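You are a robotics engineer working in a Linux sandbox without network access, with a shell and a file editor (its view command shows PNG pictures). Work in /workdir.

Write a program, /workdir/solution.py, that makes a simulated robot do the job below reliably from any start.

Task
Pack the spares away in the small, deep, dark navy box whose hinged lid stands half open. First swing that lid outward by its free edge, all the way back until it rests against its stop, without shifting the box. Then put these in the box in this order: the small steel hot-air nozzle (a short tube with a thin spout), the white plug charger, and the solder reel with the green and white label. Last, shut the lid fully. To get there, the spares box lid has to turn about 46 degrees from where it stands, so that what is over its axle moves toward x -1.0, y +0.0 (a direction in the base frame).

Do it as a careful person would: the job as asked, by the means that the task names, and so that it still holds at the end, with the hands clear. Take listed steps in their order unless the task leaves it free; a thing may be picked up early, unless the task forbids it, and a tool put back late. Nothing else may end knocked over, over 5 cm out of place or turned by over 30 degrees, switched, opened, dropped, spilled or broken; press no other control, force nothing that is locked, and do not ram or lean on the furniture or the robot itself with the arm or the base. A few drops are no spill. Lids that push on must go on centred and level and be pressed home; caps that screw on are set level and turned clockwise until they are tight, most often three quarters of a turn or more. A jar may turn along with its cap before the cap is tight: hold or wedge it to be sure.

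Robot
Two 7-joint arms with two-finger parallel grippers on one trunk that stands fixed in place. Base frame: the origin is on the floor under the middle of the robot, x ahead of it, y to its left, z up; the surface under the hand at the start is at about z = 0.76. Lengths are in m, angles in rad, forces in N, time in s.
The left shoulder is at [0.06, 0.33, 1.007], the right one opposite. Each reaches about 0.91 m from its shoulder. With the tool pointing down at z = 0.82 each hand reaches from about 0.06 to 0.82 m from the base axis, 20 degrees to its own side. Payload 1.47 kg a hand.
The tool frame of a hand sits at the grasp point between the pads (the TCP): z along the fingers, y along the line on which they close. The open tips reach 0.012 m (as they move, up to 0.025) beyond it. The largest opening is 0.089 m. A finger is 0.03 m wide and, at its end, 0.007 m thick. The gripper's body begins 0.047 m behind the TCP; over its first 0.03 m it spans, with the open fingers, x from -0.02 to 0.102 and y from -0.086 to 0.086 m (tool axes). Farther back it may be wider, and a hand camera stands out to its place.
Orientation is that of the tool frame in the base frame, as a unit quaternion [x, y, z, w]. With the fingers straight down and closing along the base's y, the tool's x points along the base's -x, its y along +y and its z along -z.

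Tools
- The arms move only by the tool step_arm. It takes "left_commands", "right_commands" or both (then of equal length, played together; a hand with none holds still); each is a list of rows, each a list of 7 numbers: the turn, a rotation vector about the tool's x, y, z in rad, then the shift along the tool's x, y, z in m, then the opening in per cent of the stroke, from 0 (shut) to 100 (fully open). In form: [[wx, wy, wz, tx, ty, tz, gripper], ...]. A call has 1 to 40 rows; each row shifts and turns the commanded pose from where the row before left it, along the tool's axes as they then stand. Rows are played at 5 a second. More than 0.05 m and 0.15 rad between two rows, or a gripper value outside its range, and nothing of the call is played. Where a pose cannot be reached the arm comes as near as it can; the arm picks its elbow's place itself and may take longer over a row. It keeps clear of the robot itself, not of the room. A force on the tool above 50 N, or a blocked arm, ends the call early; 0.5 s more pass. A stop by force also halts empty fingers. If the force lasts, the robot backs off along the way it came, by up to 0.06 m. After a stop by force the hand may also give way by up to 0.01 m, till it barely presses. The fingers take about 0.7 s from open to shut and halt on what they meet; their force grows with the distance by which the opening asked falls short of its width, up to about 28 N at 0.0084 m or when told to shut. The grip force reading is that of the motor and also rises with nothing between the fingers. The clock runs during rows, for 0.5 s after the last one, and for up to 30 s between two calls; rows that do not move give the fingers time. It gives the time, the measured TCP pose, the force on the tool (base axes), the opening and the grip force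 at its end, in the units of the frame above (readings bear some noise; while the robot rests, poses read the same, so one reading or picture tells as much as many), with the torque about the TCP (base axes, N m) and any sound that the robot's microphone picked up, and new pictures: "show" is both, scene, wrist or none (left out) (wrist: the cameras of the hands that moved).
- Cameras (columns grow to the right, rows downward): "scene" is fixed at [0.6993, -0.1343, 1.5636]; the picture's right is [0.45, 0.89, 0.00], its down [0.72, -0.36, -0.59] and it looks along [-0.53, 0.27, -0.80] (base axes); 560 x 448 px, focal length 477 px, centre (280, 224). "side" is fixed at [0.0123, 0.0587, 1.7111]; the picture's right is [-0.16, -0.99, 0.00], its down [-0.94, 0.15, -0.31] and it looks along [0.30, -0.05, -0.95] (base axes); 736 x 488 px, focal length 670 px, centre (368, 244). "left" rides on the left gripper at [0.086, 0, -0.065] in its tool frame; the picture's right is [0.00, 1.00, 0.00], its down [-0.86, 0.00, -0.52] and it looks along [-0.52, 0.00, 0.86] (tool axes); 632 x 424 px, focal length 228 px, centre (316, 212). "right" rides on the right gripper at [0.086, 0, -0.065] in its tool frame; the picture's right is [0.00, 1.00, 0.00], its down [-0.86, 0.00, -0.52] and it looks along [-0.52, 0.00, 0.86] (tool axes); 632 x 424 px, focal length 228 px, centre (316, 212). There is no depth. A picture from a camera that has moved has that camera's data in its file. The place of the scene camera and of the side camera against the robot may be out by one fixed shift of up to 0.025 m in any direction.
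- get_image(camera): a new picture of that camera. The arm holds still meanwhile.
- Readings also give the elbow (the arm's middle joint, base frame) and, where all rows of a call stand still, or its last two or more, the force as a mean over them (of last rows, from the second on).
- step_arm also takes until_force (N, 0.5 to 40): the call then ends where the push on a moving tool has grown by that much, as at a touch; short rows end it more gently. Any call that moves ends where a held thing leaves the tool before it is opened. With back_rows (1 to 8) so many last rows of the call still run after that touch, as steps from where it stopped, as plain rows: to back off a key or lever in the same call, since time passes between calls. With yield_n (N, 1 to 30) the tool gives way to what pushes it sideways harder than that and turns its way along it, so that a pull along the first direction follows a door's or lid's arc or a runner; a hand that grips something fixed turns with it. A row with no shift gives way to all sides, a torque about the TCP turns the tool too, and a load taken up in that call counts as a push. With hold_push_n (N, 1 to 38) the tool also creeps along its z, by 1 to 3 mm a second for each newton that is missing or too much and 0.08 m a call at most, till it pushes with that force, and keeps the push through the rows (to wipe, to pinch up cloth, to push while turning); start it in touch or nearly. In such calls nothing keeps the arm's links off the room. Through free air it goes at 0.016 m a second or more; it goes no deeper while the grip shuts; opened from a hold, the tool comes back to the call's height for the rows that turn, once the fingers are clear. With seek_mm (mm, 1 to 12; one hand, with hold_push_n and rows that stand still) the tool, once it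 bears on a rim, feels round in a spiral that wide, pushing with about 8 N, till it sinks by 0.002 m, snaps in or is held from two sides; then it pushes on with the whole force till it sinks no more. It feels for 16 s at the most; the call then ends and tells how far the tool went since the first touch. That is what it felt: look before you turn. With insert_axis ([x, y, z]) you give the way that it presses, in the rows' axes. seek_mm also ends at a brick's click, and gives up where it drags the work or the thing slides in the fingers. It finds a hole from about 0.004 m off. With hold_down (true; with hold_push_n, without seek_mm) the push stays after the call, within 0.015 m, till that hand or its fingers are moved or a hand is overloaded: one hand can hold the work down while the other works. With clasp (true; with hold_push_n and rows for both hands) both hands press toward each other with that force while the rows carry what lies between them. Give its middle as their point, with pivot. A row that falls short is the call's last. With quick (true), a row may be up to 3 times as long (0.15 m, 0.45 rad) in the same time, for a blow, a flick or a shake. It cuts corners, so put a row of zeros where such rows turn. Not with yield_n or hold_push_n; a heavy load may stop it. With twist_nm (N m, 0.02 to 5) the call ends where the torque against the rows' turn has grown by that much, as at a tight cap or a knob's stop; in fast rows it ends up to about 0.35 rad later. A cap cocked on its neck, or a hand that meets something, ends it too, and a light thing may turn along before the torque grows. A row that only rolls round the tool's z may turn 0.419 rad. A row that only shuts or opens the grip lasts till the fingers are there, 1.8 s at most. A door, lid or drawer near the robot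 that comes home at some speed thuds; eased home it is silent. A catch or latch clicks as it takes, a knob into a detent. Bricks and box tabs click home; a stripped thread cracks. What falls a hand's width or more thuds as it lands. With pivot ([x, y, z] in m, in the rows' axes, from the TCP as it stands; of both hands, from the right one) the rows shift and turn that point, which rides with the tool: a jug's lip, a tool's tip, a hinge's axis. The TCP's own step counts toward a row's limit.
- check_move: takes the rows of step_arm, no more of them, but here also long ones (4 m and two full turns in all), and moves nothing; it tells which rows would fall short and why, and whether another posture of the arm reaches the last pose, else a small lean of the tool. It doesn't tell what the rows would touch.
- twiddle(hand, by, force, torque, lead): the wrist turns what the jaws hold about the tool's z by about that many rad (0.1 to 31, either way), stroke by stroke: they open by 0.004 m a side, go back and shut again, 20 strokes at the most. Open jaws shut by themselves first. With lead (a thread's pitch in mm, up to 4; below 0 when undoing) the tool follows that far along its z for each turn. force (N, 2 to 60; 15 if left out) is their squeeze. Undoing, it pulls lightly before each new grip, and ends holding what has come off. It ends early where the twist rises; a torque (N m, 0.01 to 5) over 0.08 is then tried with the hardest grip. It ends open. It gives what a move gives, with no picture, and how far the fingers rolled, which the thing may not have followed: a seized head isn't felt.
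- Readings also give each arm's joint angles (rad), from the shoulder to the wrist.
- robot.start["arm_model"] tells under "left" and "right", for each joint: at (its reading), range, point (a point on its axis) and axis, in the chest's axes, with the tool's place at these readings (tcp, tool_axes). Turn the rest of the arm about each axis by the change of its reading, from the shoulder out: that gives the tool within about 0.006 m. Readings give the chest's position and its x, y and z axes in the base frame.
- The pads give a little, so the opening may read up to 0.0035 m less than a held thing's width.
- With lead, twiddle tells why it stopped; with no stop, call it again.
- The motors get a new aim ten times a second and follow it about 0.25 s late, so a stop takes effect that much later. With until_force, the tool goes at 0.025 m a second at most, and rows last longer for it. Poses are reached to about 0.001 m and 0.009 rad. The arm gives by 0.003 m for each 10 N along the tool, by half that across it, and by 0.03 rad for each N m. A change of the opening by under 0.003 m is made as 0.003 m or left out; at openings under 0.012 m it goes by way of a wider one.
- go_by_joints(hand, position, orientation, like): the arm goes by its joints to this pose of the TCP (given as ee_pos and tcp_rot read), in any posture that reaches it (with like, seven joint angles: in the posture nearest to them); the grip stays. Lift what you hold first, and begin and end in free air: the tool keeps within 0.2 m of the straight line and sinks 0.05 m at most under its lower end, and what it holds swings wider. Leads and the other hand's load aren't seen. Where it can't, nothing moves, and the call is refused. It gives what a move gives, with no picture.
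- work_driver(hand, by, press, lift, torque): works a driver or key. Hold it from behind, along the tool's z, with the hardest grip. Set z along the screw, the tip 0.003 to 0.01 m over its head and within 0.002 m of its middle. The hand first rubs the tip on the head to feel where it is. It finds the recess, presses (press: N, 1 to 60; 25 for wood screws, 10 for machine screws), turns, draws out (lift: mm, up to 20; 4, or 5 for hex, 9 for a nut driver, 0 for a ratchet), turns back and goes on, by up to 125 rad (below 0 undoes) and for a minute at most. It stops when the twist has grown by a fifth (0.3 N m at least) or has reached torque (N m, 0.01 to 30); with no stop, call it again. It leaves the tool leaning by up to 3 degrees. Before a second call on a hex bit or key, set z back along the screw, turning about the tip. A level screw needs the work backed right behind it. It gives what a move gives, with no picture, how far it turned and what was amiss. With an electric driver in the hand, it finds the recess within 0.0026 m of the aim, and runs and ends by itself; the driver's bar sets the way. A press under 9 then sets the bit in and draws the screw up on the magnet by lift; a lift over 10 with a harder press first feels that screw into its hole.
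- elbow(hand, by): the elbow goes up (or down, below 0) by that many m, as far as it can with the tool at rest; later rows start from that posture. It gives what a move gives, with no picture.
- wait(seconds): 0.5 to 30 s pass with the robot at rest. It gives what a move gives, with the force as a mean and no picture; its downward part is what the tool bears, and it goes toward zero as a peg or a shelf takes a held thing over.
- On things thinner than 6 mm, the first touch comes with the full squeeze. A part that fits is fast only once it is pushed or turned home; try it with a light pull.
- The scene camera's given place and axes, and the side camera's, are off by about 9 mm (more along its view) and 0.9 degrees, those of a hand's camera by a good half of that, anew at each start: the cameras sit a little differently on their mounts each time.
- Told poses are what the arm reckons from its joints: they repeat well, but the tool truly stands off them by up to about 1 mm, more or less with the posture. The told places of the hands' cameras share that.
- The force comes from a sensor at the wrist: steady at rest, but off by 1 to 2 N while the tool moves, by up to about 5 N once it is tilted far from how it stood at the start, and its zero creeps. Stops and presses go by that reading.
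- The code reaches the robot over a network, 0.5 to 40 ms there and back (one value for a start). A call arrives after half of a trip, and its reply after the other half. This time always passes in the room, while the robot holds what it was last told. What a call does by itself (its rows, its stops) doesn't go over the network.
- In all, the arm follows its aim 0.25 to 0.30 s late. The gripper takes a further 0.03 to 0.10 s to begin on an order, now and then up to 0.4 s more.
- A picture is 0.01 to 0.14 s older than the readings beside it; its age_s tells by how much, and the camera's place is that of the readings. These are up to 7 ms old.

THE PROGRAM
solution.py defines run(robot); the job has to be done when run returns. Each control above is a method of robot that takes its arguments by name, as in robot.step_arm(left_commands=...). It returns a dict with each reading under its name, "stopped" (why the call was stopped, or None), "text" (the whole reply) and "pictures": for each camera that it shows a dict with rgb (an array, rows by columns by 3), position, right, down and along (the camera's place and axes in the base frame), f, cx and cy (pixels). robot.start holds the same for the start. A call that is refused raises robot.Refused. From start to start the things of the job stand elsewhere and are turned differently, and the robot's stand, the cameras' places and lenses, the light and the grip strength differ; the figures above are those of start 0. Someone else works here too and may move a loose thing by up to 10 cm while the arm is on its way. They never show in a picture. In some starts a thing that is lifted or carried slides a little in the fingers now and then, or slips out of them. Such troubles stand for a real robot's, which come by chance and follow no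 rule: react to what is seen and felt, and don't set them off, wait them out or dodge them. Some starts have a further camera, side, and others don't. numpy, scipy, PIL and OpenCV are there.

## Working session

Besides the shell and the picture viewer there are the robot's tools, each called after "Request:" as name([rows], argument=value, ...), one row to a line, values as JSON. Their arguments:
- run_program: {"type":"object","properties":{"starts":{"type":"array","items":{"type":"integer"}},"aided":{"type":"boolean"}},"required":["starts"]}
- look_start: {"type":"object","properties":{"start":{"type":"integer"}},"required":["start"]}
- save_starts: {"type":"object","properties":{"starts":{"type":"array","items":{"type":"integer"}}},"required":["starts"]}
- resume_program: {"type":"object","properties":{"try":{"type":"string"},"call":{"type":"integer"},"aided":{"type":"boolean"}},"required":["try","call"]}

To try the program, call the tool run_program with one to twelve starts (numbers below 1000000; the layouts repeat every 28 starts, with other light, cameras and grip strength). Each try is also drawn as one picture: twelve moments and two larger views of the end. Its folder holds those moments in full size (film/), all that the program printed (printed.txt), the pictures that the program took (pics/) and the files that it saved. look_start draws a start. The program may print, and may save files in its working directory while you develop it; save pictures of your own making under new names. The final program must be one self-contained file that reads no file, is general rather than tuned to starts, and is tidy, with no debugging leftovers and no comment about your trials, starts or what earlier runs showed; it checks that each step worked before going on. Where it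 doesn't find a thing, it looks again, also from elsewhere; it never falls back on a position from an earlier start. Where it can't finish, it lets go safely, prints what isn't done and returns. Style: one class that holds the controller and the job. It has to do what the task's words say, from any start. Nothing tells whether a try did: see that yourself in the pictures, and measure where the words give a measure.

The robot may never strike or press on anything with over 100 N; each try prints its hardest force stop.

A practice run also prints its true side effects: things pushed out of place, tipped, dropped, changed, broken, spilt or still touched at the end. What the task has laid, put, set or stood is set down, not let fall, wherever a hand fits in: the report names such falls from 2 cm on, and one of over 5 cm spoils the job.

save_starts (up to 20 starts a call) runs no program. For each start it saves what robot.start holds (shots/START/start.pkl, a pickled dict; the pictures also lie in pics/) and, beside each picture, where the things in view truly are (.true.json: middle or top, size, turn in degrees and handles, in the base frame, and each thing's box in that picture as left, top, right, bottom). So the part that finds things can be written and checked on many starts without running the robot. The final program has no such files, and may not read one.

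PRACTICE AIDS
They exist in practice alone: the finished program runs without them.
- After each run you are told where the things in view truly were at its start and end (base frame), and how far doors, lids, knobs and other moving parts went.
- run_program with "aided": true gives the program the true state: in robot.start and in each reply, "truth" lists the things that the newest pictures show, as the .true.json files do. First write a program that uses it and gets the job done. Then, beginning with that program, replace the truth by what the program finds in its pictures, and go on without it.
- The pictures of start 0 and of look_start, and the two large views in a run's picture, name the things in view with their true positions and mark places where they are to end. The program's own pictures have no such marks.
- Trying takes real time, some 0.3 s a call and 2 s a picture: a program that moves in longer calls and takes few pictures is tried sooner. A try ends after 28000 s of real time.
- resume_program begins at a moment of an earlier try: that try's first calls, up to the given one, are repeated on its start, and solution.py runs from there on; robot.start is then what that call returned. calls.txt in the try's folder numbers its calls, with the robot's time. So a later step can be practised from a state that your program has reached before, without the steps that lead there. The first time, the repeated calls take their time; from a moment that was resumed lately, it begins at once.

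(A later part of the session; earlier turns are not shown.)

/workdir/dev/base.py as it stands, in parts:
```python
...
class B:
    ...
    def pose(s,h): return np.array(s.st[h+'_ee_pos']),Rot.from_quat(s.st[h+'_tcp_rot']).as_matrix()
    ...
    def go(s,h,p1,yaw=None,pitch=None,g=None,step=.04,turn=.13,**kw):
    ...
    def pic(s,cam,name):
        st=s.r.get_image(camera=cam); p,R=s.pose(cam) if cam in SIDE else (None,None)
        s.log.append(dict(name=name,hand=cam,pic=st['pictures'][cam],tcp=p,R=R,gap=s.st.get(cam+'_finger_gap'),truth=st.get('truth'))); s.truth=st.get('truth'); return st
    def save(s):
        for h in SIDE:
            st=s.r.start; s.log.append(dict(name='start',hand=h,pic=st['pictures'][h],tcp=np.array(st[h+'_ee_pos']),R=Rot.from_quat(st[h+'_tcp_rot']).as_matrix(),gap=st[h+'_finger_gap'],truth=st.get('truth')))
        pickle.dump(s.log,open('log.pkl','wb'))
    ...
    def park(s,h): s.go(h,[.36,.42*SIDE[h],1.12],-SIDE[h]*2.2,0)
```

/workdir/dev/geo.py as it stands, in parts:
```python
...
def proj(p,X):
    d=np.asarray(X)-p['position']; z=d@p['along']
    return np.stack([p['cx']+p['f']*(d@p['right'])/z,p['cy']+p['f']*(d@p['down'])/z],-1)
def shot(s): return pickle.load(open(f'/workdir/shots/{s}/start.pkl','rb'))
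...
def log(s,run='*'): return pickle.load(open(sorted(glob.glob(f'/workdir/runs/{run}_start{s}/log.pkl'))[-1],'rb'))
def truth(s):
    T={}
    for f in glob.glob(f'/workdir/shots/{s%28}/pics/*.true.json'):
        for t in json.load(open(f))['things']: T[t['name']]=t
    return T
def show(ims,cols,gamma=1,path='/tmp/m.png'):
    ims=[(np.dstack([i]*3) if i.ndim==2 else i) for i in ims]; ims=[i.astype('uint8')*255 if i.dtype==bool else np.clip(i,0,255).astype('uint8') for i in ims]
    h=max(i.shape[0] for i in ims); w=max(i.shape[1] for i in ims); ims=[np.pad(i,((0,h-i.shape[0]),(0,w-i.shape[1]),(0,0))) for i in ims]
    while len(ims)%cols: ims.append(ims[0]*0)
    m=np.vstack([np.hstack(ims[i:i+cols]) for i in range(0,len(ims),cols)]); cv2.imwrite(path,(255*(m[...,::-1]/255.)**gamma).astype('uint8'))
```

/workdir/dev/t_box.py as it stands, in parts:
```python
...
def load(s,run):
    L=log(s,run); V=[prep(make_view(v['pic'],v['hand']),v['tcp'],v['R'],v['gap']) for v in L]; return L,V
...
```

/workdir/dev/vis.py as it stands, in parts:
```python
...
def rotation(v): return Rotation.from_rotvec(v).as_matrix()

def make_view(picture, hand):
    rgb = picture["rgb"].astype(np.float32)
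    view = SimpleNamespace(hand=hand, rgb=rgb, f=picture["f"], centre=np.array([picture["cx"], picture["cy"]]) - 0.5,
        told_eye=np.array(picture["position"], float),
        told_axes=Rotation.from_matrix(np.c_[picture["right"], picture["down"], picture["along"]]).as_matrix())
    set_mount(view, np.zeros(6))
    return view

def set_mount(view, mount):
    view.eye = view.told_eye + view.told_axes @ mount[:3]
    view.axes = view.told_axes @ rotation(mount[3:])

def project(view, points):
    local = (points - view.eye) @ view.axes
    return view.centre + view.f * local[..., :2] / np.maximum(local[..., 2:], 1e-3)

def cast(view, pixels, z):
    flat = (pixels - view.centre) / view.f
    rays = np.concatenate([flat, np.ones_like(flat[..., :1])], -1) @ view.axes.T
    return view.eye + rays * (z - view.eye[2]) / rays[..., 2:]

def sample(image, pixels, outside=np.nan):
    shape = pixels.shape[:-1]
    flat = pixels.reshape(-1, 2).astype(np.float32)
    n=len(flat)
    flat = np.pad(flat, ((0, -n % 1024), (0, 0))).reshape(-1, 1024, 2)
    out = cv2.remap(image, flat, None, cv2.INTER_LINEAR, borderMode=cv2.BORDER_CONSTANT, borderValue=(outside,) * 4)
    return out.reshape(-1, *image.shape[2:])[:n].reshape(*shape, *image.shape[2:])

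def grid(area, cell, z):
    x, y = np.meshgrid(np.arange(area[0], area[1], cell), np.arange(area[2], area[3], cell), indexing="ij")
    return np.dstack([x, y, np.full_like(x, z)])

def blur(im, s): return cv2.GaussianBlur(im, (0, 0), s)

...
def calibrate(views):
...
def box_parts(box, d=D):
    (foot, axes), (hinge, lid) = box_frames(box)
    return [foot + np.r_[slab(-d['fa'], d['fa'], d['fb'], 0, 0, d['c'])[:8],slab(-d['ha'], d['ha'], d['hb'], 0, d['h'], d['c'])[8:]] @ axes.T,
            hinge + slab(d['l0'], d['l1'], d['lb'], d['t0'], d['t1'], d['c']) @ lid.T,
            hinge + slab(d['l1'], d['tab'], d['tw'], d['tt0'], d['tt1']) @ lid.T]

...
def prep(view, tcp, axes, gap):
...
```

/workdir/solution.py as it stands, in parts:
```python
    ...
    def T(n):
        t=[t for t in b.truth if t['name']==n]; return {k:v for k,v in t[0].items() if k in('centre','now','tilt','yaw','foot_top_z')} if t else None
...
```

View /tmp/m.png

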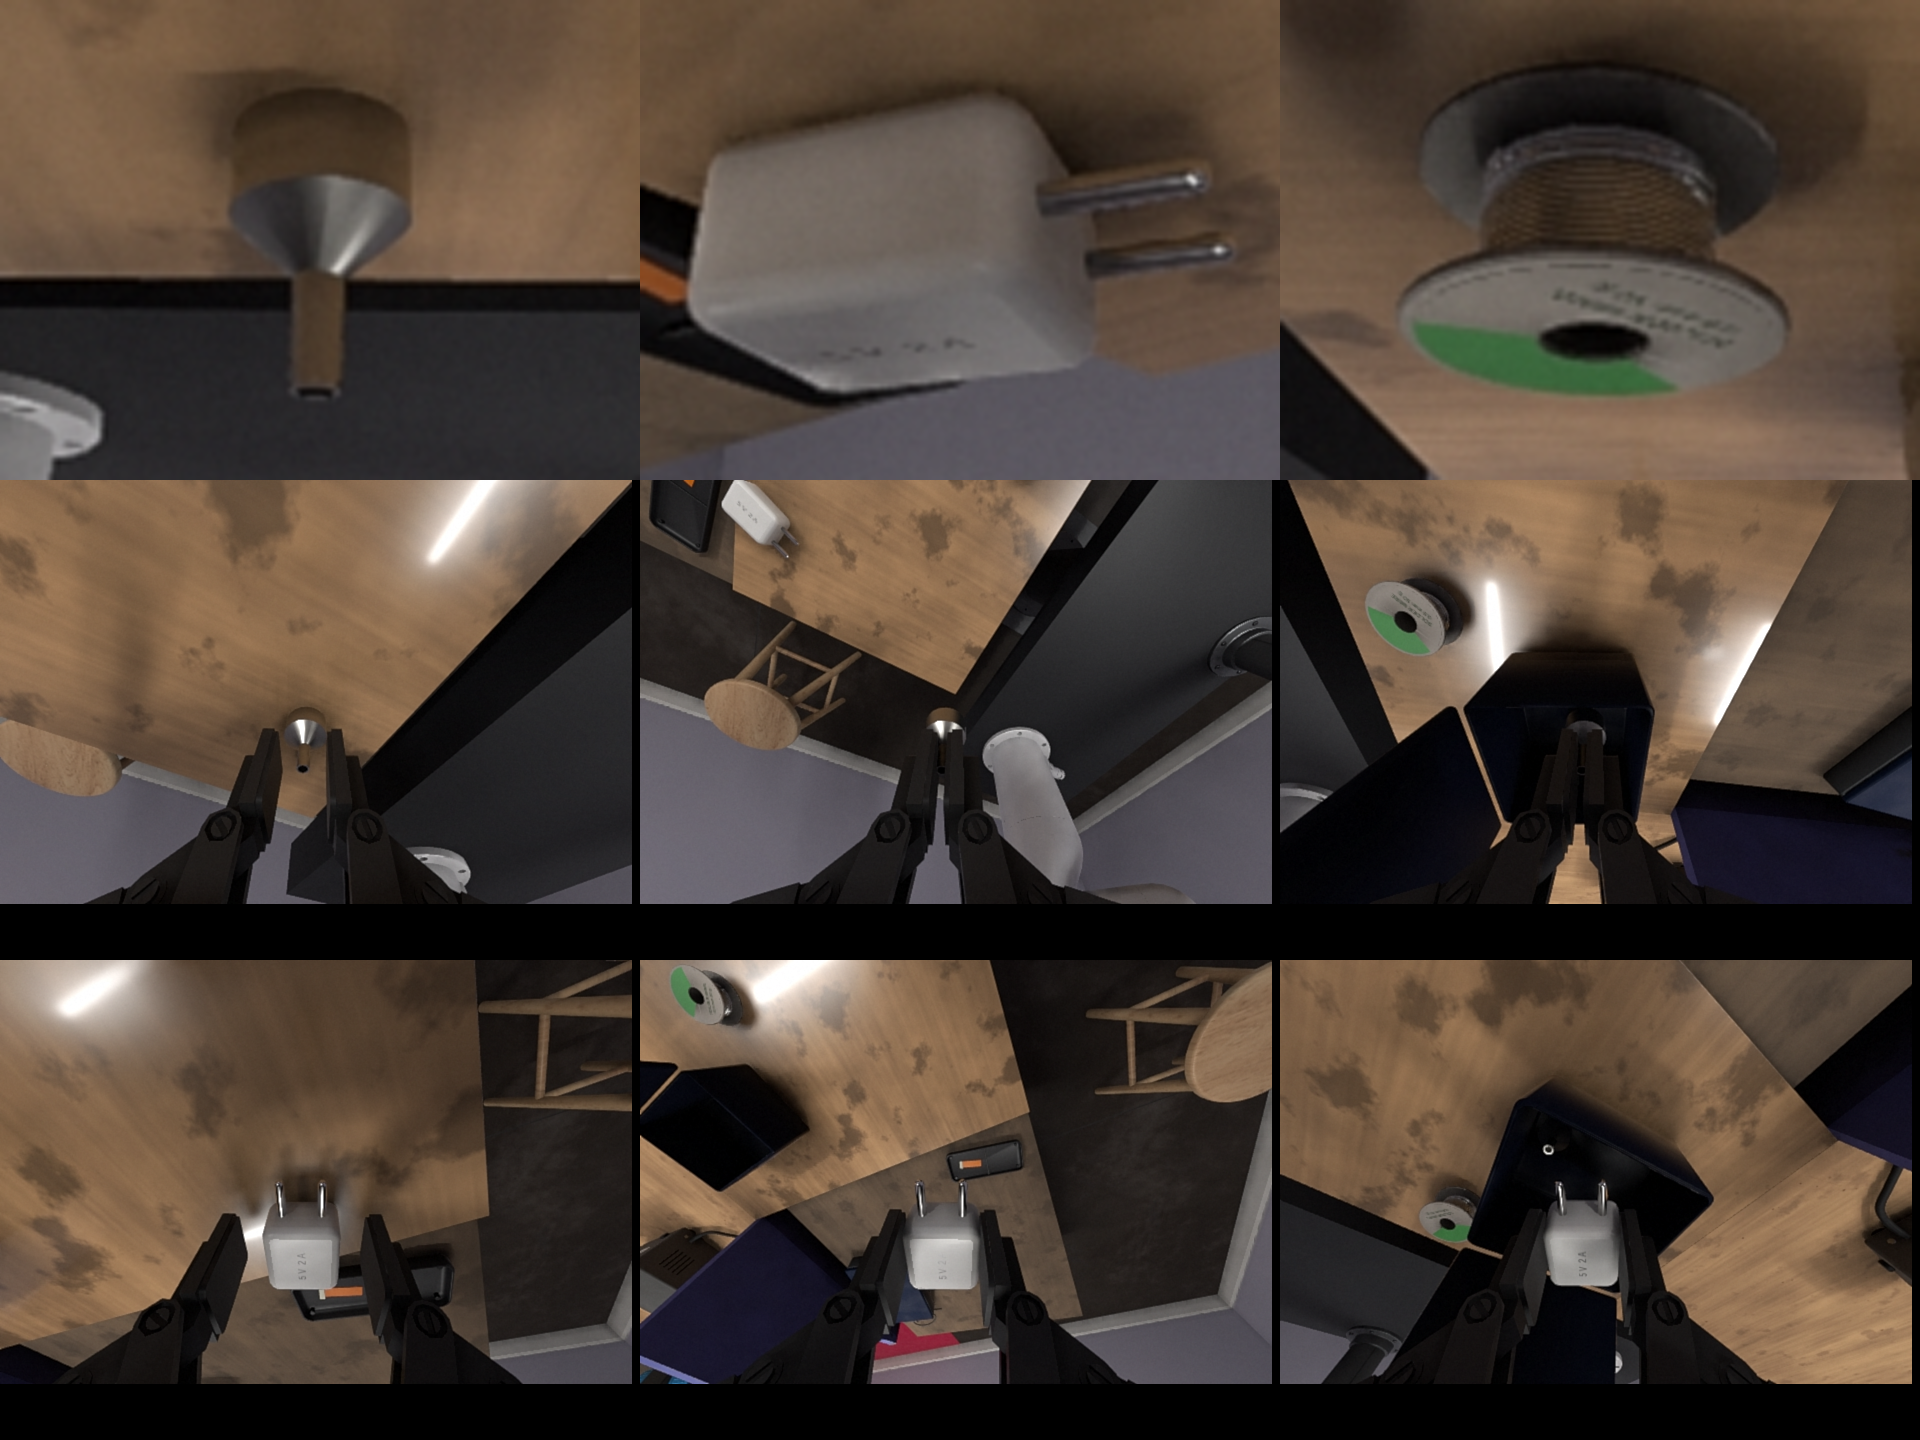

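```bash
cd /workdir/dev
cat > t_items0.py <<'E'
from geo import *
from vis import *
L=log(6,'006')
V=[prep(make_view(l['pic'],l['hand']),l['tcp'],l['R'],l['gap']) for l in L]
cv=[V[i] for i in (0,1,3,4,7,10,12,13,19,21,35)]
m,miss=calibrate(cv); print(m['left'],np.median(miss),len(miss))
for v in V: set_mount(v,m[v.hand])
print([ (t['name'],t.get('centre'),t.get('now')) for t in L[34]['truth']])
def onplane(v,px,c):
    n=v.eye-c; n[2]=0; n/=np.linalg.norm(n); d=np.r_[(px-v.centre)/v.f,1]@v.axes.T
    p=v.eye+d*((c-v.eye)@n)/(d@n); return (p-c)@np.cross([0,0,1],n),p[2]-.76
c=np.array([.280,.176,.76])
for px in [(233,130),(410,130),(230,213),(411,213),(292,278),(346,278),(291,388),(342,388)]:
    print('noz',np.round(onplane(V[2],(np.array(px)+.5)/4-.5+[226,155],c),4))
c=np.array([.293,-.015,.76])
for px in [(140,160),(497,165),(205,190),(435,195),(200,245),(437,245),(118,315),(508,322),(260,340),(370,342)]:
    print('reel',np.round(onplane(V[20],(np.array(px)+.5)/4-.5+[223,145],c),4))
c=np.array([.501,.167,.76]);a=np.radians(157);R=rotation([0,0,a])
for px,z in [((400,200),.012),((570,180),.012),((448,265),.012),((595,252),.012)]:
    print('prong',(cast(V[11],(np.array(px)+.5)/4-.5+[220,148],.76+z)-c)@R)
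for i in (13,14):
    g=grid((-.04,.04,-.03,.03),.0002,.022)@R.T+c
    im=sample(V[i].rgb,project(V[i],g),0); 
    print(i,np.round(im[::10,150,2]),np.round(im[150,::10,2]))
E
python t_items0.py
```

```text
[ 0.0071 -0.0009  0.0051  0.0085 -0.0096 -0.0024] 0.00026794421443330656 1017
[('spares box lid', [0.491, -0.082, 0.84], 2.6), ('spare hot-air nozzle', [0.449, -0.05, 0.781], None), ('navy spares box', [0.49, -0.082, 0.797], None), ('plug charger', [0.477, -0.086, 0.776], None), ('solder reel', [0.293, -0.015, 0.772], None), ('soldering station plug', [0.59, -0.242, 0.91], None), ('soldering station cord', [0.571, -0.279, 0.795], None), ('orange keypad flex', [0.586, 0.159, 0.753], None), ('soldering station', [0.566, -0.405, 0.802], None), ('opened phone housing', [0.59, 0.18, 0.753], None), ('brass wool tip cleaner', [0.55, -0.505, 0.778], None), ('black hard rubber block', [0.69, -0.325, 0.764], None), ('tool case lid', [0.806, -0.103, 0.778], -0.0), ('blue tool case', [0.805, -0.103, 0.761], None), ('side cutters arm', [0.748, -0.298, 0.768], -0.0)]
noz [ 0.0107 -0.0006]
noz [-0.0127 -0.0016]
noz [0.0103 0.0115]
noz [-0.0126  0.0106]
noz [0.0022 0.0201]
noz [-0.0044  0.0198]
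noz [0.0017 0.0337]
noz [-0.0042  0.0336]
reel [ 0.0238 -0.0003]
reel [-0.0238 -0.0019]
reel [0.0149 0.0038]
reel [-0.0152  0.0032]
reel [0.0149 0.0118]
reel [-0.0153  0.0106]
reel [0.0239 0.0217]
reel [-0.024   0.0209]
reel [0.0066 0.0243]
reel [-0.0067  0.0242]
prong [0.0108 0.0092 0.012 ]
prong [0.0296 0.0074 0.012 ]
prong [ 0.0109 -0.0099  0.012 ]
prong [ 0.0295 -0.0122  0.012 ]
13 [ 37.   6.   5.  11.  54. 163. 184. 181. 180. 180. 177. 174. 171. 172. 172. 164. 167. 158. 142. 172. 174. 174. 172. 165. 143. 118.  98.  85.  77.  61.  50.  21.  23.
  25.  30.  29.  28.  35.  43.  52.] [ 82.  87.  87.  93. 100. 109. 109. 121. 158. 160. 161. 162. 165. 165. 162. 164. 164. 175. 178. 182. 183. 186. 183. 174. 142. 135. 128. 123. 118. 114.]
14 [ 42.  50.  53.  52. 142. 165. 162. 160. 154. 140. 158. 134. 156. 165. 159. 162. 167. 142. 168. 170. 173. 177. 183. 146. 138. 118. 101.  88.  83.  80.  72.  68.  55.
  33.  16.  21.  26.  29.  31.  33.] [ 27.  24.  19.  19.  22.  21.  33. 115. 147. 152. 156. 158. 161. 165. 166. 162. 149. 168. 168. 168. 168. 168. 163. 126. 138. 138. 139. 137. 141.  22.]
```

```bash
cd /workdir/dev; cat t_box.py; cat > t_items1.py <<'E'
from geo import *
from vis import *
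import pickle
cal=pickle.load(open('cal005.pkl','rb'))
print(type(cal), type(cal[0]))
E
python t_items1.py; python - <<'E'
import sys; sys.path.insert(0,'/workdir/dev')
from geo import *
for s in range(12):
    L=log(s,'005'); out=[]
    for h in('left','right'):
        l=[l for l in L if l['hand']==h][1]; im=l['pic']['rgb'].astype(float)
        w=(im[...,0]>1.25*im[...,2])&(im[...,0]>60)&(im[...,0]>1.1*im[...,1])
        out.append(np.median(im[w],0))
    print(s,out,[round(np.log(o[0]/o[2]),2) for o in out])
E
```

```text
from geo import *; from vis import *; import time
def load(s,run):
    L=log(s,run); V=[prep(make_view(v['pic'],v['hand']),v['tcp'],v['R'],v['gap']) for v in L]; return L,V
def tbox(s):
    T=truth(s); b=T['navy spares box']; a=T['spares box lid']['axis']
    return np.array([*b['centre'][:2],np.radians(b['yaw']-90),np.radians(53.8)])
def wrap(a): return (a+np.pi)%(2*np.pi)-np.pi
if __name__=='__main__':
  out={}
  for s in range(12):
    L,V=load(s,'005'); t=time.time(); m,miss=calibrate(V); t1=time.time()
    sc,c=search_box(V); t2=time.time(); fits=[fit_box(V,g) for _,g in c]; x,q,_=max(fits,key=lambda f:f[1]); e=x-tbox(s)
    print(s,'cal %.2f'%(np.median(miss)*1e3),'sc %.2f'%sc,np.round(sorted([f[1] for f in fits])[::-1][:5],2),'err',np.round(e[:2]*1e3,1),np.round(np.degrees(wrap(e[2:])),1),'t %.1f %.1f %.1f'%(t1-t,t2-t1,time.time()-t2))
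    out[s]=(m,[(v.eye,v.axes) for v in V],x)
  pickle.dump(out,open('cal005.pkl','wb'))
<class 'dict'> <class 'tuple'>
0 [array([123.,  99.,  78.]), array([103.,  76.,  63.])] [np.float64(0.46), np.float64(0.49)]
1 [array([124., 105.,  84.]), array([107.,  81.,  62.])] [np.float64(0.39), np.float64(0.55)]
2 [array([118.,  91.,  69.]), array([110.,  82.,  65.])] [np.float64(0.54), np.float64(0.53)]
3 [array([116.,  92.,  74.]), array([106.,  77.,  60.])] [np.float64(0.45), np.float64(0.57)]
4 [array([121.,  90.,  67.]), array([101.,  74.,  56.])] [np.float64(0.59), np.float64(0.59)]
5 [array([112.,  90.,  69.]), array([101.,  73.,  58.])] [np.float64(0.48), np.float64(0.55)]
6 [array([116.,  92.,  70.]), array([93., 66., 54.])] [np.float64(0.51), np.float64(0.54)]
7 [array([122.,  97.,  73.]), array([100.,  68.,  52.])] [np.float64(0.51), np.float64(0.65)]
8 [array([102.,  83.,  65.]), array([105.,  71.,  55.])] [np.float64(0.45), np.float64(0.65)]
9 [array([98., 81., 63.]), array([89., 68., 55.])] [np.float64(0.44), np.float64(0.48)]
10 [array([101.,  82.,  66.]), array([96., 72., 60.])] [np.float64(0.43), np.float64(0.47)]
11 [array([120.,  88.,  66.]), array([103.,  73.,  58.])] [np.float64(0.6), np.float64(0.57)]
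```

```bash
cd /workdir/dev; cat > t_items1.py <<'E'
from t_box import *
cal=pickle.load(open('cal005.pkl','rb'))
def loadc(s):
    L,V=load(s,'005')
    for v,(e,a) in zip(V,cal[s][1]): v.eye,v.axes=e,a
    return V,cal[s][2]
def colours(v):
    s=blur(v.rgb,.6)+4
    c=sample(s,project(v,grid((.2,.72,-.22,.24),.005,.76)),1).reshape(-1,3)
    c=c[(c[:,0]>1.25*c[:,2])&(c[:,0]>1.1*c[:,1])&(c[:,0]>60)]
    wood=np.median(c[c[:,0]>=np.median(c[:,0])],0)
    n=np.log(s/wood); v.woodc=wood
    v.grey=(n[...,2]-n[...,0])/.6; v.bright=n.mean(2); v.green=n[...,1]-(n[...,0]+n[...,2])/2
if __name__=='__main__':
  ims=[]
  for s in (0,1,4,7,9,10):
    V,box=loadc(s); T=truth(s)
    for v in V: colours(v)
    print(s,np.round([np.log(v.woodc[0]/v.woodc[2]) for v in V],2),np.round([v.woodc[0] for v in V]))
    for n,z in (('spare hot-air nozzle',.775),):
        c=T[n]['centre']; g=grid((c[0]-.035,c[0]+.035,c[1]-.035,c[1]+.035),.0006,z)
        a=[np.vstack([sample(v.rgb,project(v,g),0),np.dstack([sample(v.grey,project(v,g),0)*200]*3)]) for v in V]
        ims+=a
  show(ims,16)
E
python t_items1.py
```

```text
0 [0.51 0.5  0.5  0.53 0.53 0.46 0.52 0.52] [134. 134. 126. 152. 157. 161. 144. 137.]
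1 [0.53 0.53 0.53 0.37 0.39 0.33 0.37 0.54] [117. 129. 127. 129. 130. 137. 136. 126.]
4 [0.61 0.59 0.59 0.6  0.64 0.54 0.63 0.6 ] [153. 126. 147. 153. 145. 139. 134. 149.]
7 [0.65 0.63 0.64 0.57 0.57 0.53 0.55 0.65] [122. 121. 136. 142. 151. 138. 153. 121.]
9 [0.51 0.48 0.49 0.5  0.51 0.48 0.5  0.52] [123. 119. 109. 137. 122. 132. 121. 111.]
10 [0.49 0.49 0.49 0.49 0.5  0.47 0.48 0.49] [131. 121. 130. 130. 128. 139. 131. 129.]
```

View /tmp/m.png

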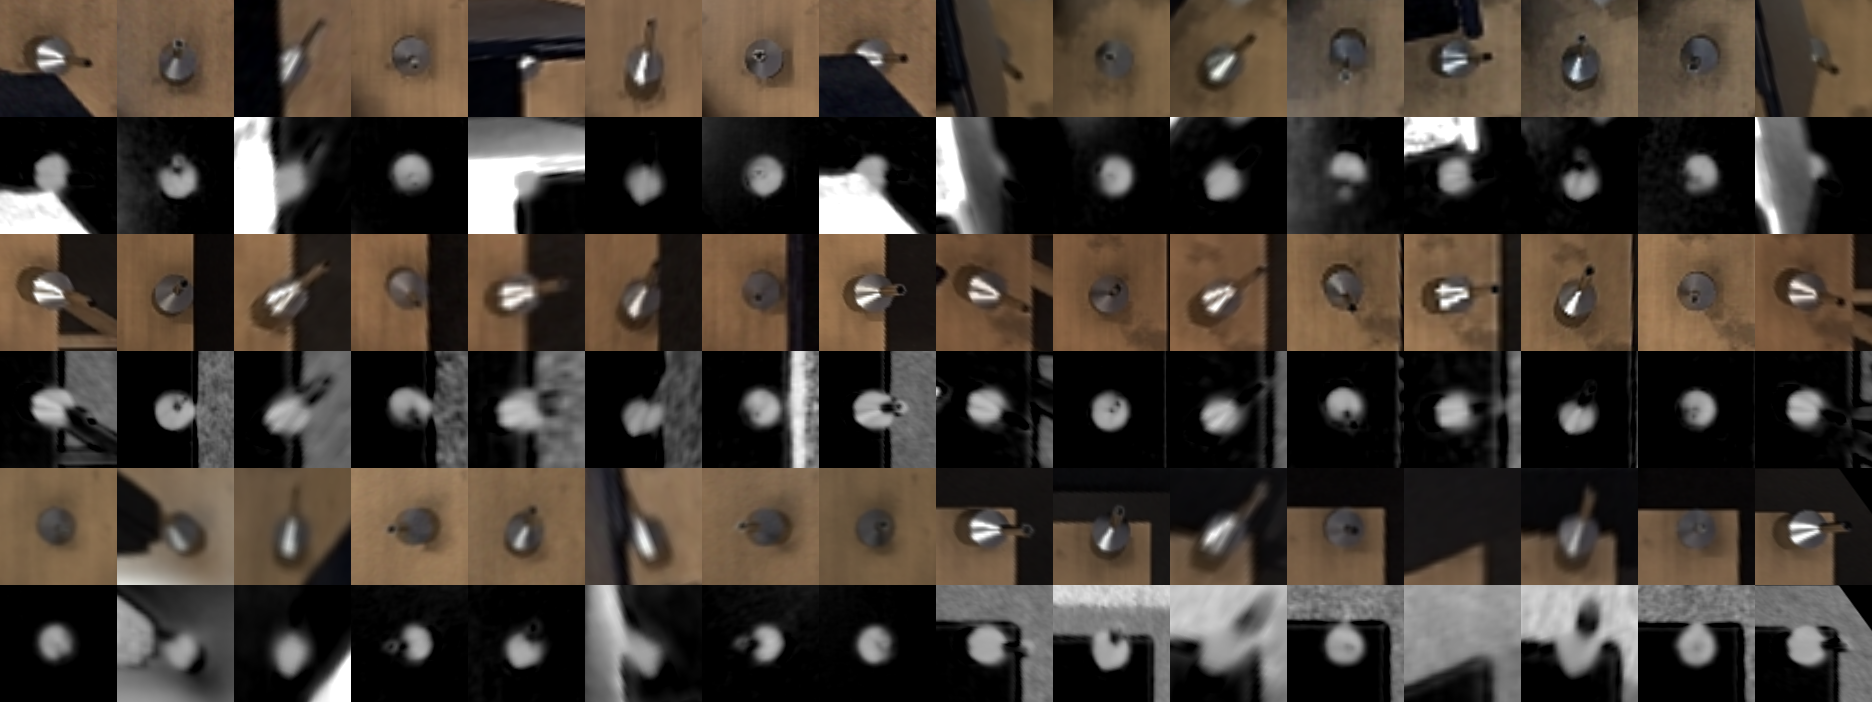

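```bash
cd /workdir/dev; cat > t_items2.py <<'E'
from t_items1 import *
def ramp(x,a,b): return np.clip((x-a)/(b-a),0,1)
def maps(v):
    s=blur(v.rgb,.6)+4; n=np.log(s/v.woodc)
    grey=n[...,2]-n[...,0]; green=n[...,1]-(n[...,0]+n[...,2])/2
    v.pale=np.maximum(ramp(grey,.15,.45),ramp(green,.1,.3))*ramp(n[...,1],-1.0,-.6)
    v.white=ramp(grey,.15,.35)*ramp(n[...,2],.15,.45)
    v.gr=ramp(green,.15,.35)*ramp(n[...,1],-1.0,-.6)
    v.purple=ramp(n[...,2]-n[...,1],.6,.8)*ramp(n[...,2],-1.3,-.9)
def cover(v,parts):
    m=np.zeros(v.rgb.shape[:2],np.uint8)
    for p in parts: cv2.fillConvexPoly(m,cv2.convexHull(project(v,p).astype(np.int32)),1)
    return m
if __name__=='__main__':
  ims=[]
  for s in (0,1,4,7,9,10):
    V,box=loadc(s); T=truth(s)
    for v in V: colours(v); maps(v); v.h=v.hidden|cv2.dilate(cover(v,box_parts(box)),np.ones((5,5)))
    def fuse(name,z,q):
        g=grid((.12,.88,-.42,.36),.0025,z)
        a=np.array([sample(np.where(v.h,np.nan,getattr(v,name)).astype(np.float32),project(v,g)) for v in V])
        n=np.isfinite(a).sum(0); return np.where(n>=2,np.nanmean(a,0) if q is None else np.nanmin(a,0),0)
    ims.append(np.dstack([fuse('white',.782,None),fuse('gr',.784,None),fuse('pale',.775,None)])*255)
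    ims.append(np.dstack([fuse('white',.782,0),fuse('gr',.784,0),fuse('pale',.775,0)])*255)
    ims.append(np.dstack([fuse('purple',.94,0),fuse('purple',.88,0),fuse('purple',.82,0)])*255)
  show(ims,6)
E
python t_items2.py 2>&1 | grep -v -i warn
```

```text
  n=np.isfinite(a).sum(0); return np.where(n>=2,np.nanmean(a,0) if q is None else np.nanmin(a,0),0)
  n=np.isfinite(a).sum(0); return np.where(n>=2,np.nanmean(a,0) if q is None else np.nanmin(a,0),0)
```

View /tmp/m.png

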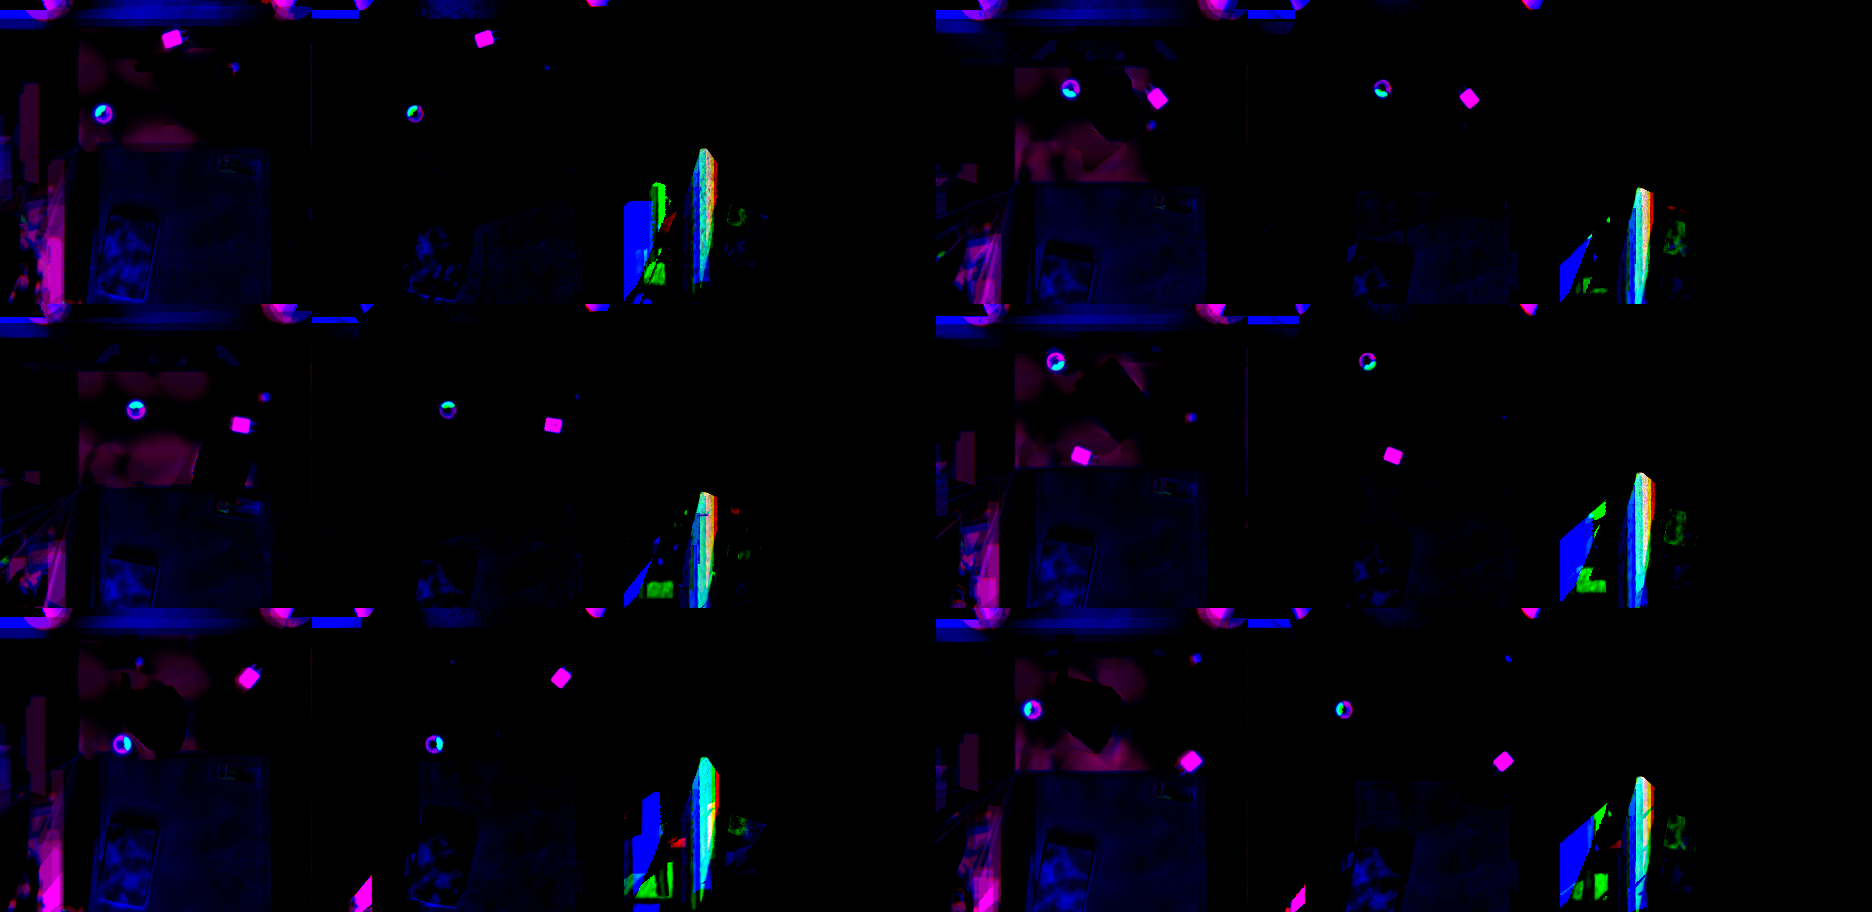

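```bash
cd /workdir/dev; cat > t_items3.py <<'E'
from t_items2 import *
S={k:[] for k in('cone','chg','chgside','label','green','off','lower','wood')}
for s in range(12):
    V,box=loadc(s); T=truth(s)
    for v in V:
        colours(v); v.h=v.hidden|cv2.dilate(cover(v,box_parts(box)),np.ones((5,5)))
        n=np.log((blur(v.rgb,.6)+4)/v.woodc); f=np.dstack([n[...,2]-n[...,0],n[...,2],n[...,1]-(n[...,0]+n[...,2])/2]).astype(np.float32); f[v.h>0]=np.nan
        def at(p): 
            a=sample(f,project(v,p.reshape(-1,3))); return a[np.isfinite(a[:,0])]
        a=np.linspace(0,6.28,24); ring=np.c_[np.cos(a),np.sin(a),0*a]
        c=np.array([*T['spare hot-air nozzle']['centre'][:2],.776]); S['cone'].append(at(c+.007*ring))
        S['off'].append(at(np.array([c[0],.30,.76])+.02*ring)); S['off'].append(at(np.array([.16,0,.76])+.02*ring))
        S['lower'].append(at(np.array([.82,.05,.748])+.04*ring))
        S['wood'].append(at(c+.02*ring-[0,0,.016]))
        t=T['plug charger']; y=np.radians(t['yaw']); c=np.array([*t['centre'][:2],.784])-.009*np.array([np.cos(y),np.sin(y),0]); S['chg'].append(at(c+.008*ring))
        c=np.array([*T['solder reel']['centre'][:2],.784]); r=at(c+.015*ring); S['green'].append(r[r[:,2]>.15]); S['label'].append(r[r[:,2]<=.15])
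for k,a in S.items():
    if a: print(k,'\n',np.round(np.percentile(np.concatenate(a),[2,10,25,50,75,90,98],axis=0).T,2))
E
python t_items3.py
```

```text
cone 
 [[-0.02  0.09  0.22  0.41  0.49  0.52  0.55]
 [-0.74 -0.49 -0.31 -0.15  0.02  0.51  0.95]
 [-0.08 -0.07 -0.06 -0.04 -0.03 -0.01  0.01]]
chg 
 [[ 0.46  0.49  0.5   0.51  0.52  0.53  0.54]
 [ 0.58  0.68  0.74  0.79  0.83  0.86  0.92]
 [-0.03 -0.03 -0.03 -0.03 -0.02 -0.02 -0.02]]
label 
 [[ 0.36  0.4   0.42  0.43  0.44  0.45  0.46]
 [ 0.13  0.21  0.25  0.3   0.36  0.41  0.48]
 [-0.03 -0.03 -0.02 -0.01 -0.    0.01  0.12]]
green 
 [[ 0.45  0.48  0.52  0.55  0.57  0.58  0.6 ]
 [-0.2  -0.15 -0.1  -0.04  0.01  0.08  0.23]
 [ 0.2   0.32  0.46  0.5   0.55  0.57  0.59]]
off 
 [[ 0.04  0.23  0.3   0.36  0.55  0.59  0.62]
 [-1.89 -1.62 -1.41 -1.1  -0.56 -0.25 -0.03]
 [-0.15 -0.1  -0.07 -0.05 -0.04 -0.02 -0.  ]]
lower 
 [[ 0.14  0.16  0.17  0.19  0.2   0.21  0.22]
 [-0.35 -0.29 -0.25 -0.21 -0.17 -0.14 -0.1 ]
 [-0.04 -0.03 -0.03 -0.02 -0.02 -0.01 -0.01]]
wood 
 [[-0.07 -0.04 -0.02 -0.01  0.04  0.21  0.4 ]
 [-1.22 -0.37 -0.24 -0.14 -0.07  0.01  0.3 ]
 [-0.07 -0.03 -0.01  0.    0.01  0.01  0.02]]
```

```bash
cd /workdir; cat > solution.py <<'E'
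import sys,os; sys.path.insert(0,'/workdir/dev')
from base import *
def run(robot):
    b=B(robot); pi=np.pi; b.verbose=False; h='left'
    b.truth=robot.start['truth']
    def T(n): return [t for t in b.truth if t['name']==n][0]
    def tip(gap): return .055*np.cos(np.arcsin((gap/2-.009)/.055))-.030
    Z=np.array([0,0,1.])
    def frame():
        lid=T('spares box lid'); box=T('navy spares box'); hd=np.radians(box['yaw']-90)
        A=np.array([np.cos(hd),np.sin(hd),0]); H=np.array(lid['pivot']); return hd,A,np.cross(Z,A),H,H+A*.05
    hd,A,Bv,H,C=frame()
    b.park('right')
    def tcp(th,r,off):
        th=np.radians(th); return H+A*(r*np.cos(th))+Z*(r*np.sin(th))+off
    off=A*.015+Z*.013
    b.go(h,H+A*.09+Z*.18,hd,0,g=0); b.go(h,tcp(54,.108,off)+A*.01)
    for th in (60,70,80,90,97,100): b.go(h,tcp(th,.108,off),step=.005)
    p=b.pose(h)[0]+A*.015; b.go(h,p); b.go(h,[*p[:2],1.0]); b.pic(h,'open')
    sg=1
    for g,dy,dirn,probes in ((0,0,'v',((15,.044),(30,.043),(40,.043),(48,.036),(55,.028))),(45,0,'v',((30,.023),(48,.016),(53,.010))),(0,0,'u',((30,.037),(48,.037),(55,.037)))):
        for depth,d in probes:
            hd,A,Bv,H,C=frame(); D=Bv*sg if dirn=='v' else A; sg=-sg
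            c=C+A*.008; b.go(h,[*c[:2],.87],hd+dy,g=g); gap=b.st[h+'_finger_gap']; z=.834-depth/1e3+tip(gap)
            b.go(h,[*c[:2],z],until_force=5); q=c+D*(d if dirn=='v' else d-.008); b.go(h,[*q[:2],z],step=.005); b.pic(h,'probe')
            at=(b.pose(h)[0]-C)@D; mv=(frame()[3]-H)@D
            print(dirn,'gap',gap,'depth',depth,'at %.1f moved %.1f free %.1f'%(at*1e3,mv*1e3,(at-mv)*1e3),T('navy spares box')['tilt'],T('spares box lid')['now'])
            b.go(h,[*c[:2],z],step=.005); b.go(h,[*c[:2],.87]); b.pic(h,'out')
    hd,A,Bv,H,C=frame(); b.go(h,[*C[:2],1.02],g=0)
    b.go(h,H-A*.05+Z*.18,hd,0,g=0)
    def ct(th,r=.092,t=.007):
        th=np.radians(th); return H+A*(r*np.cos(th)-t*np.sin(th))+Z*(r*np.sin(th)+t*np.cos(th))-A*.015+Z*.0245
    b.go(h,ct(100)-A*.012); b.pic(h,'behind')
    for th in (100,90,75,60,45,30,20,10,6):
        b.go(h,ct(th),step=.006)
        if th in (60,30,10,6): b.pic(h,'closing'); print(th,T('spares box lid')['now'],np.round((frame()[3]-H)*1e3))
    for f in (2,4,8,16,30):
        b.go(h,ct(-4),step=.001,until_force=f); b.pic(h,'press'); print(f,b.pose(h)[0][2],b.st[h+'_wrist_force'],T('spares box lid')['now'],[l for l in b.st['text'].split('\n') if 'sound' in l or 'hear' in l or 'click' in l])
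        b.go(h,ct(6),step=.003)
    b.go(h,[*b.pose(h)[0][:2],1.0]); b.pic(h,'shut'); print(T('spares box lid')['now']); b.save()
E
```

```text
(no output)
```

Request:
run_program(starts=[6], aided=true)

```text
start 6: the program ran to its end; ended at 147 s after 123 calls; force stops 0; side effects: none; picture: runs/007_start6/film.png
truly, at the start (base frame, m): spares box lid middle [0.384, -0.086, 0.877], turned to 53.8 degrees (shut 0.0, open 100.0); spare hot-air nozzle middle [0.28, 0.175, 0.777], turned 45.0 degrees; navy spares box middle [0.406, -0.083, 0.797], turned 98.0 degrees; plug charger middle [0.502, 0.167, 0.772], turned 157.0 degrees; solder reel middle [0.293, -0.015, 0.772], turned 142.0 degrees; soldering station plug middle [0.59, -0.242, 0.91], turned 0.0 degrees; soldering station cord middle [0.571, -0.279, 0.795]; orange keypad flex middle [0.586, 0.159, 0.753], turned 162.0 degrees; opened phone housing middle [0.59, 0.18, 0.753], turned 170.0 degrees; soldering station middle [0.566, -0.405, 0.802], turned 90.0 degrees
truly, at the end (base frame, m): spares box lid middle [0.428, -0.081, 0.838], turned to -0.0 degrees (shut 0.0, open 100.0); spare hot-air nozzle middle [0.28, 0.175, 0.777], turned 45.0 degrees; navy spares box middle [0.428, -0.081, 0.797], turned 98.0 degrees; plug charger middle [0.502, 0.167, 0.772], turned 157.0 degrees; solder reel middle [0.293, -0.015, 0.772], turned 142.0 degrees; soldering station plug middle [0.59, -0.242, 0.91], turned 0.0 degrees; soldering station cord middle [0.571, -0.279, 0.795]; orange keypad flex middle [0.586, 0.159, 0.753], turned 162.0 degrees; soldering station middle [0.566, -0.405, 0.802], turned 90.0 degrees; opened phone housing middle [0.59, 0.18, 0.753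], turned 170.0 degrees; steel pick middle [0.707, -0.259, 0.764], turned -150.0 degrees; brass wool tip cleaner middle [0.55, -0.505, 0.778], turned 90.0 degrees; tool case lid middle [0.806, -0.103, 0.778], turned to -0.0 degrees (shut 0.0, open 105.0); black hard rubber block middle [0.69, -0.325, 0.764], turned 102.0 degrees; blue tool case middle [0.805, -0.103, 0.761], turned 79.0 degrees; amber ribbon connector middle [0.771, -0.255, 0.762], turned 90.0 degrees
truly, parts that move: spares box lid turns from 0 (shut) to 100 (open) degrees: 53.8 at the start, -0 to 100 on the way, -0 at the end; tool case lid turns from 0 (shut) to 105 (open) degrees: -0 at the start, -0 to -0 on the way, -0 at the end; side cutters arm turns from 0 (shut) to 26 (open) degrees: -0 at the start, -0 to -0 on the way, -0 at the end
v gap 0.0 depth 15 at 43.9 moved 5.0 free 39.0 0 100.0
v gap 0.0 depth 30 at 42.8 moved 3.1 free 39.7 0 100.0
v gap 0.0 depth 40 at 42.5 moved 3.0 free 39.6 0 100.0
v gap 0.0 depth 48 at 37.1 moved 3.1 free 33.9 0 100.0
v gap 0.0 depth 55 at 27.7 moved 1.8 free 25.8 0 100.0
v gap 0.0402 depth 30 at 23.0 moved 4.1 free 18.8 0 100.0
v gap 0.0402 depth 48 at 15.3 moved 3.0 free 12.3 0 100.0
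v gap 0.0402 depth 53 at 10.1 moved 3.1 free 7.0 0 100.0
u gap 0.0 depth 30 at 37.1 moved 5.1 free 32.0 0 100.0
u gap 0.0 depth 48 at 37.3 moved 5.9 free 31.3 0 100.0
u gap 0.0 depth 55 at 37.0 moved 5.1 free 31.9 0 100.0
60 60.1 [0. 0. 0.]
30 3.2 [0. 0. 0.]
10 3.2 [0. 0. 0.]
6 3.2 [0. 0. 0.]
2 0.8693 [0.0, 0.2, 1.2] 2.5 []
4 0.8692 [-0.8, 0.2, 1.5] 2.5 []
8 0.8691 [0.2, -0.4, 3.0] 2.4 []
16 0.8673 [-2.7, 2.5, 11.4] 1.7 []
30 0.8653 [-3.1, 1.9, 12.4] 0.2 ['heard: click']
-0.0
```

```bash
cd /workdir/dev
python -c "
from geo import *
L=log(6,'006')
ims=[]
for i in (10,16,17,19,21):
    l=L[i]; u,v=proj(l['pic'],np.array([.414,-.06,.78])).astype(int); r=45 if i!=17 else 90
    im=np.pad(l['pic']['rgb'],((99,99),(99,99),(0,0)))[v+99-r:v+99+r,u+99-r:u+99+r]
    ims.append(cv2.resize(im,(360,360),interpolation=cv2.INTER_CUBIC))
show(ims,5,.6)
W=[]
for s in range(40):
    st=shot(s)
    for h in('left','right'):
        p=st['pictures'][h]; im=p['rgb'].astype(float)
        g=np.mgrid[.2:.72:.005,-.22:.24:.005].reshape(2,-1).T; px=proj(p,np.c_[g,0*g[:,0]+.76]).astype(int); px=px[(px[:,0]>0)&(px[:,0]<632)&(px[:,1]>0)&(px[:,1]<424)]
        c=cv2.blur(im,(3,3))[px[:,1],px[:,0]]; c=c[c[:,0]>60]; k=np.log(c[:,0]/c[:,2]); w=c[k>np.percentile(k,60)]
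        W.append([np.percentile(k,75),np.median(w[:,0]),np.median(np.log(w[:,0]/w[:,1]))])
print(np.percentile(W,[0,5,50,95,100],axis=0))
"
```

```text
[[  0.3921 100.2222   0.1628]
 [  0.5149 106.95     0.219 ]
 [  0.587  124.4444   0.2623]
 [  0.6751 145.0056   0.3046]
 [  0.7273 157.       0.3611]]
```

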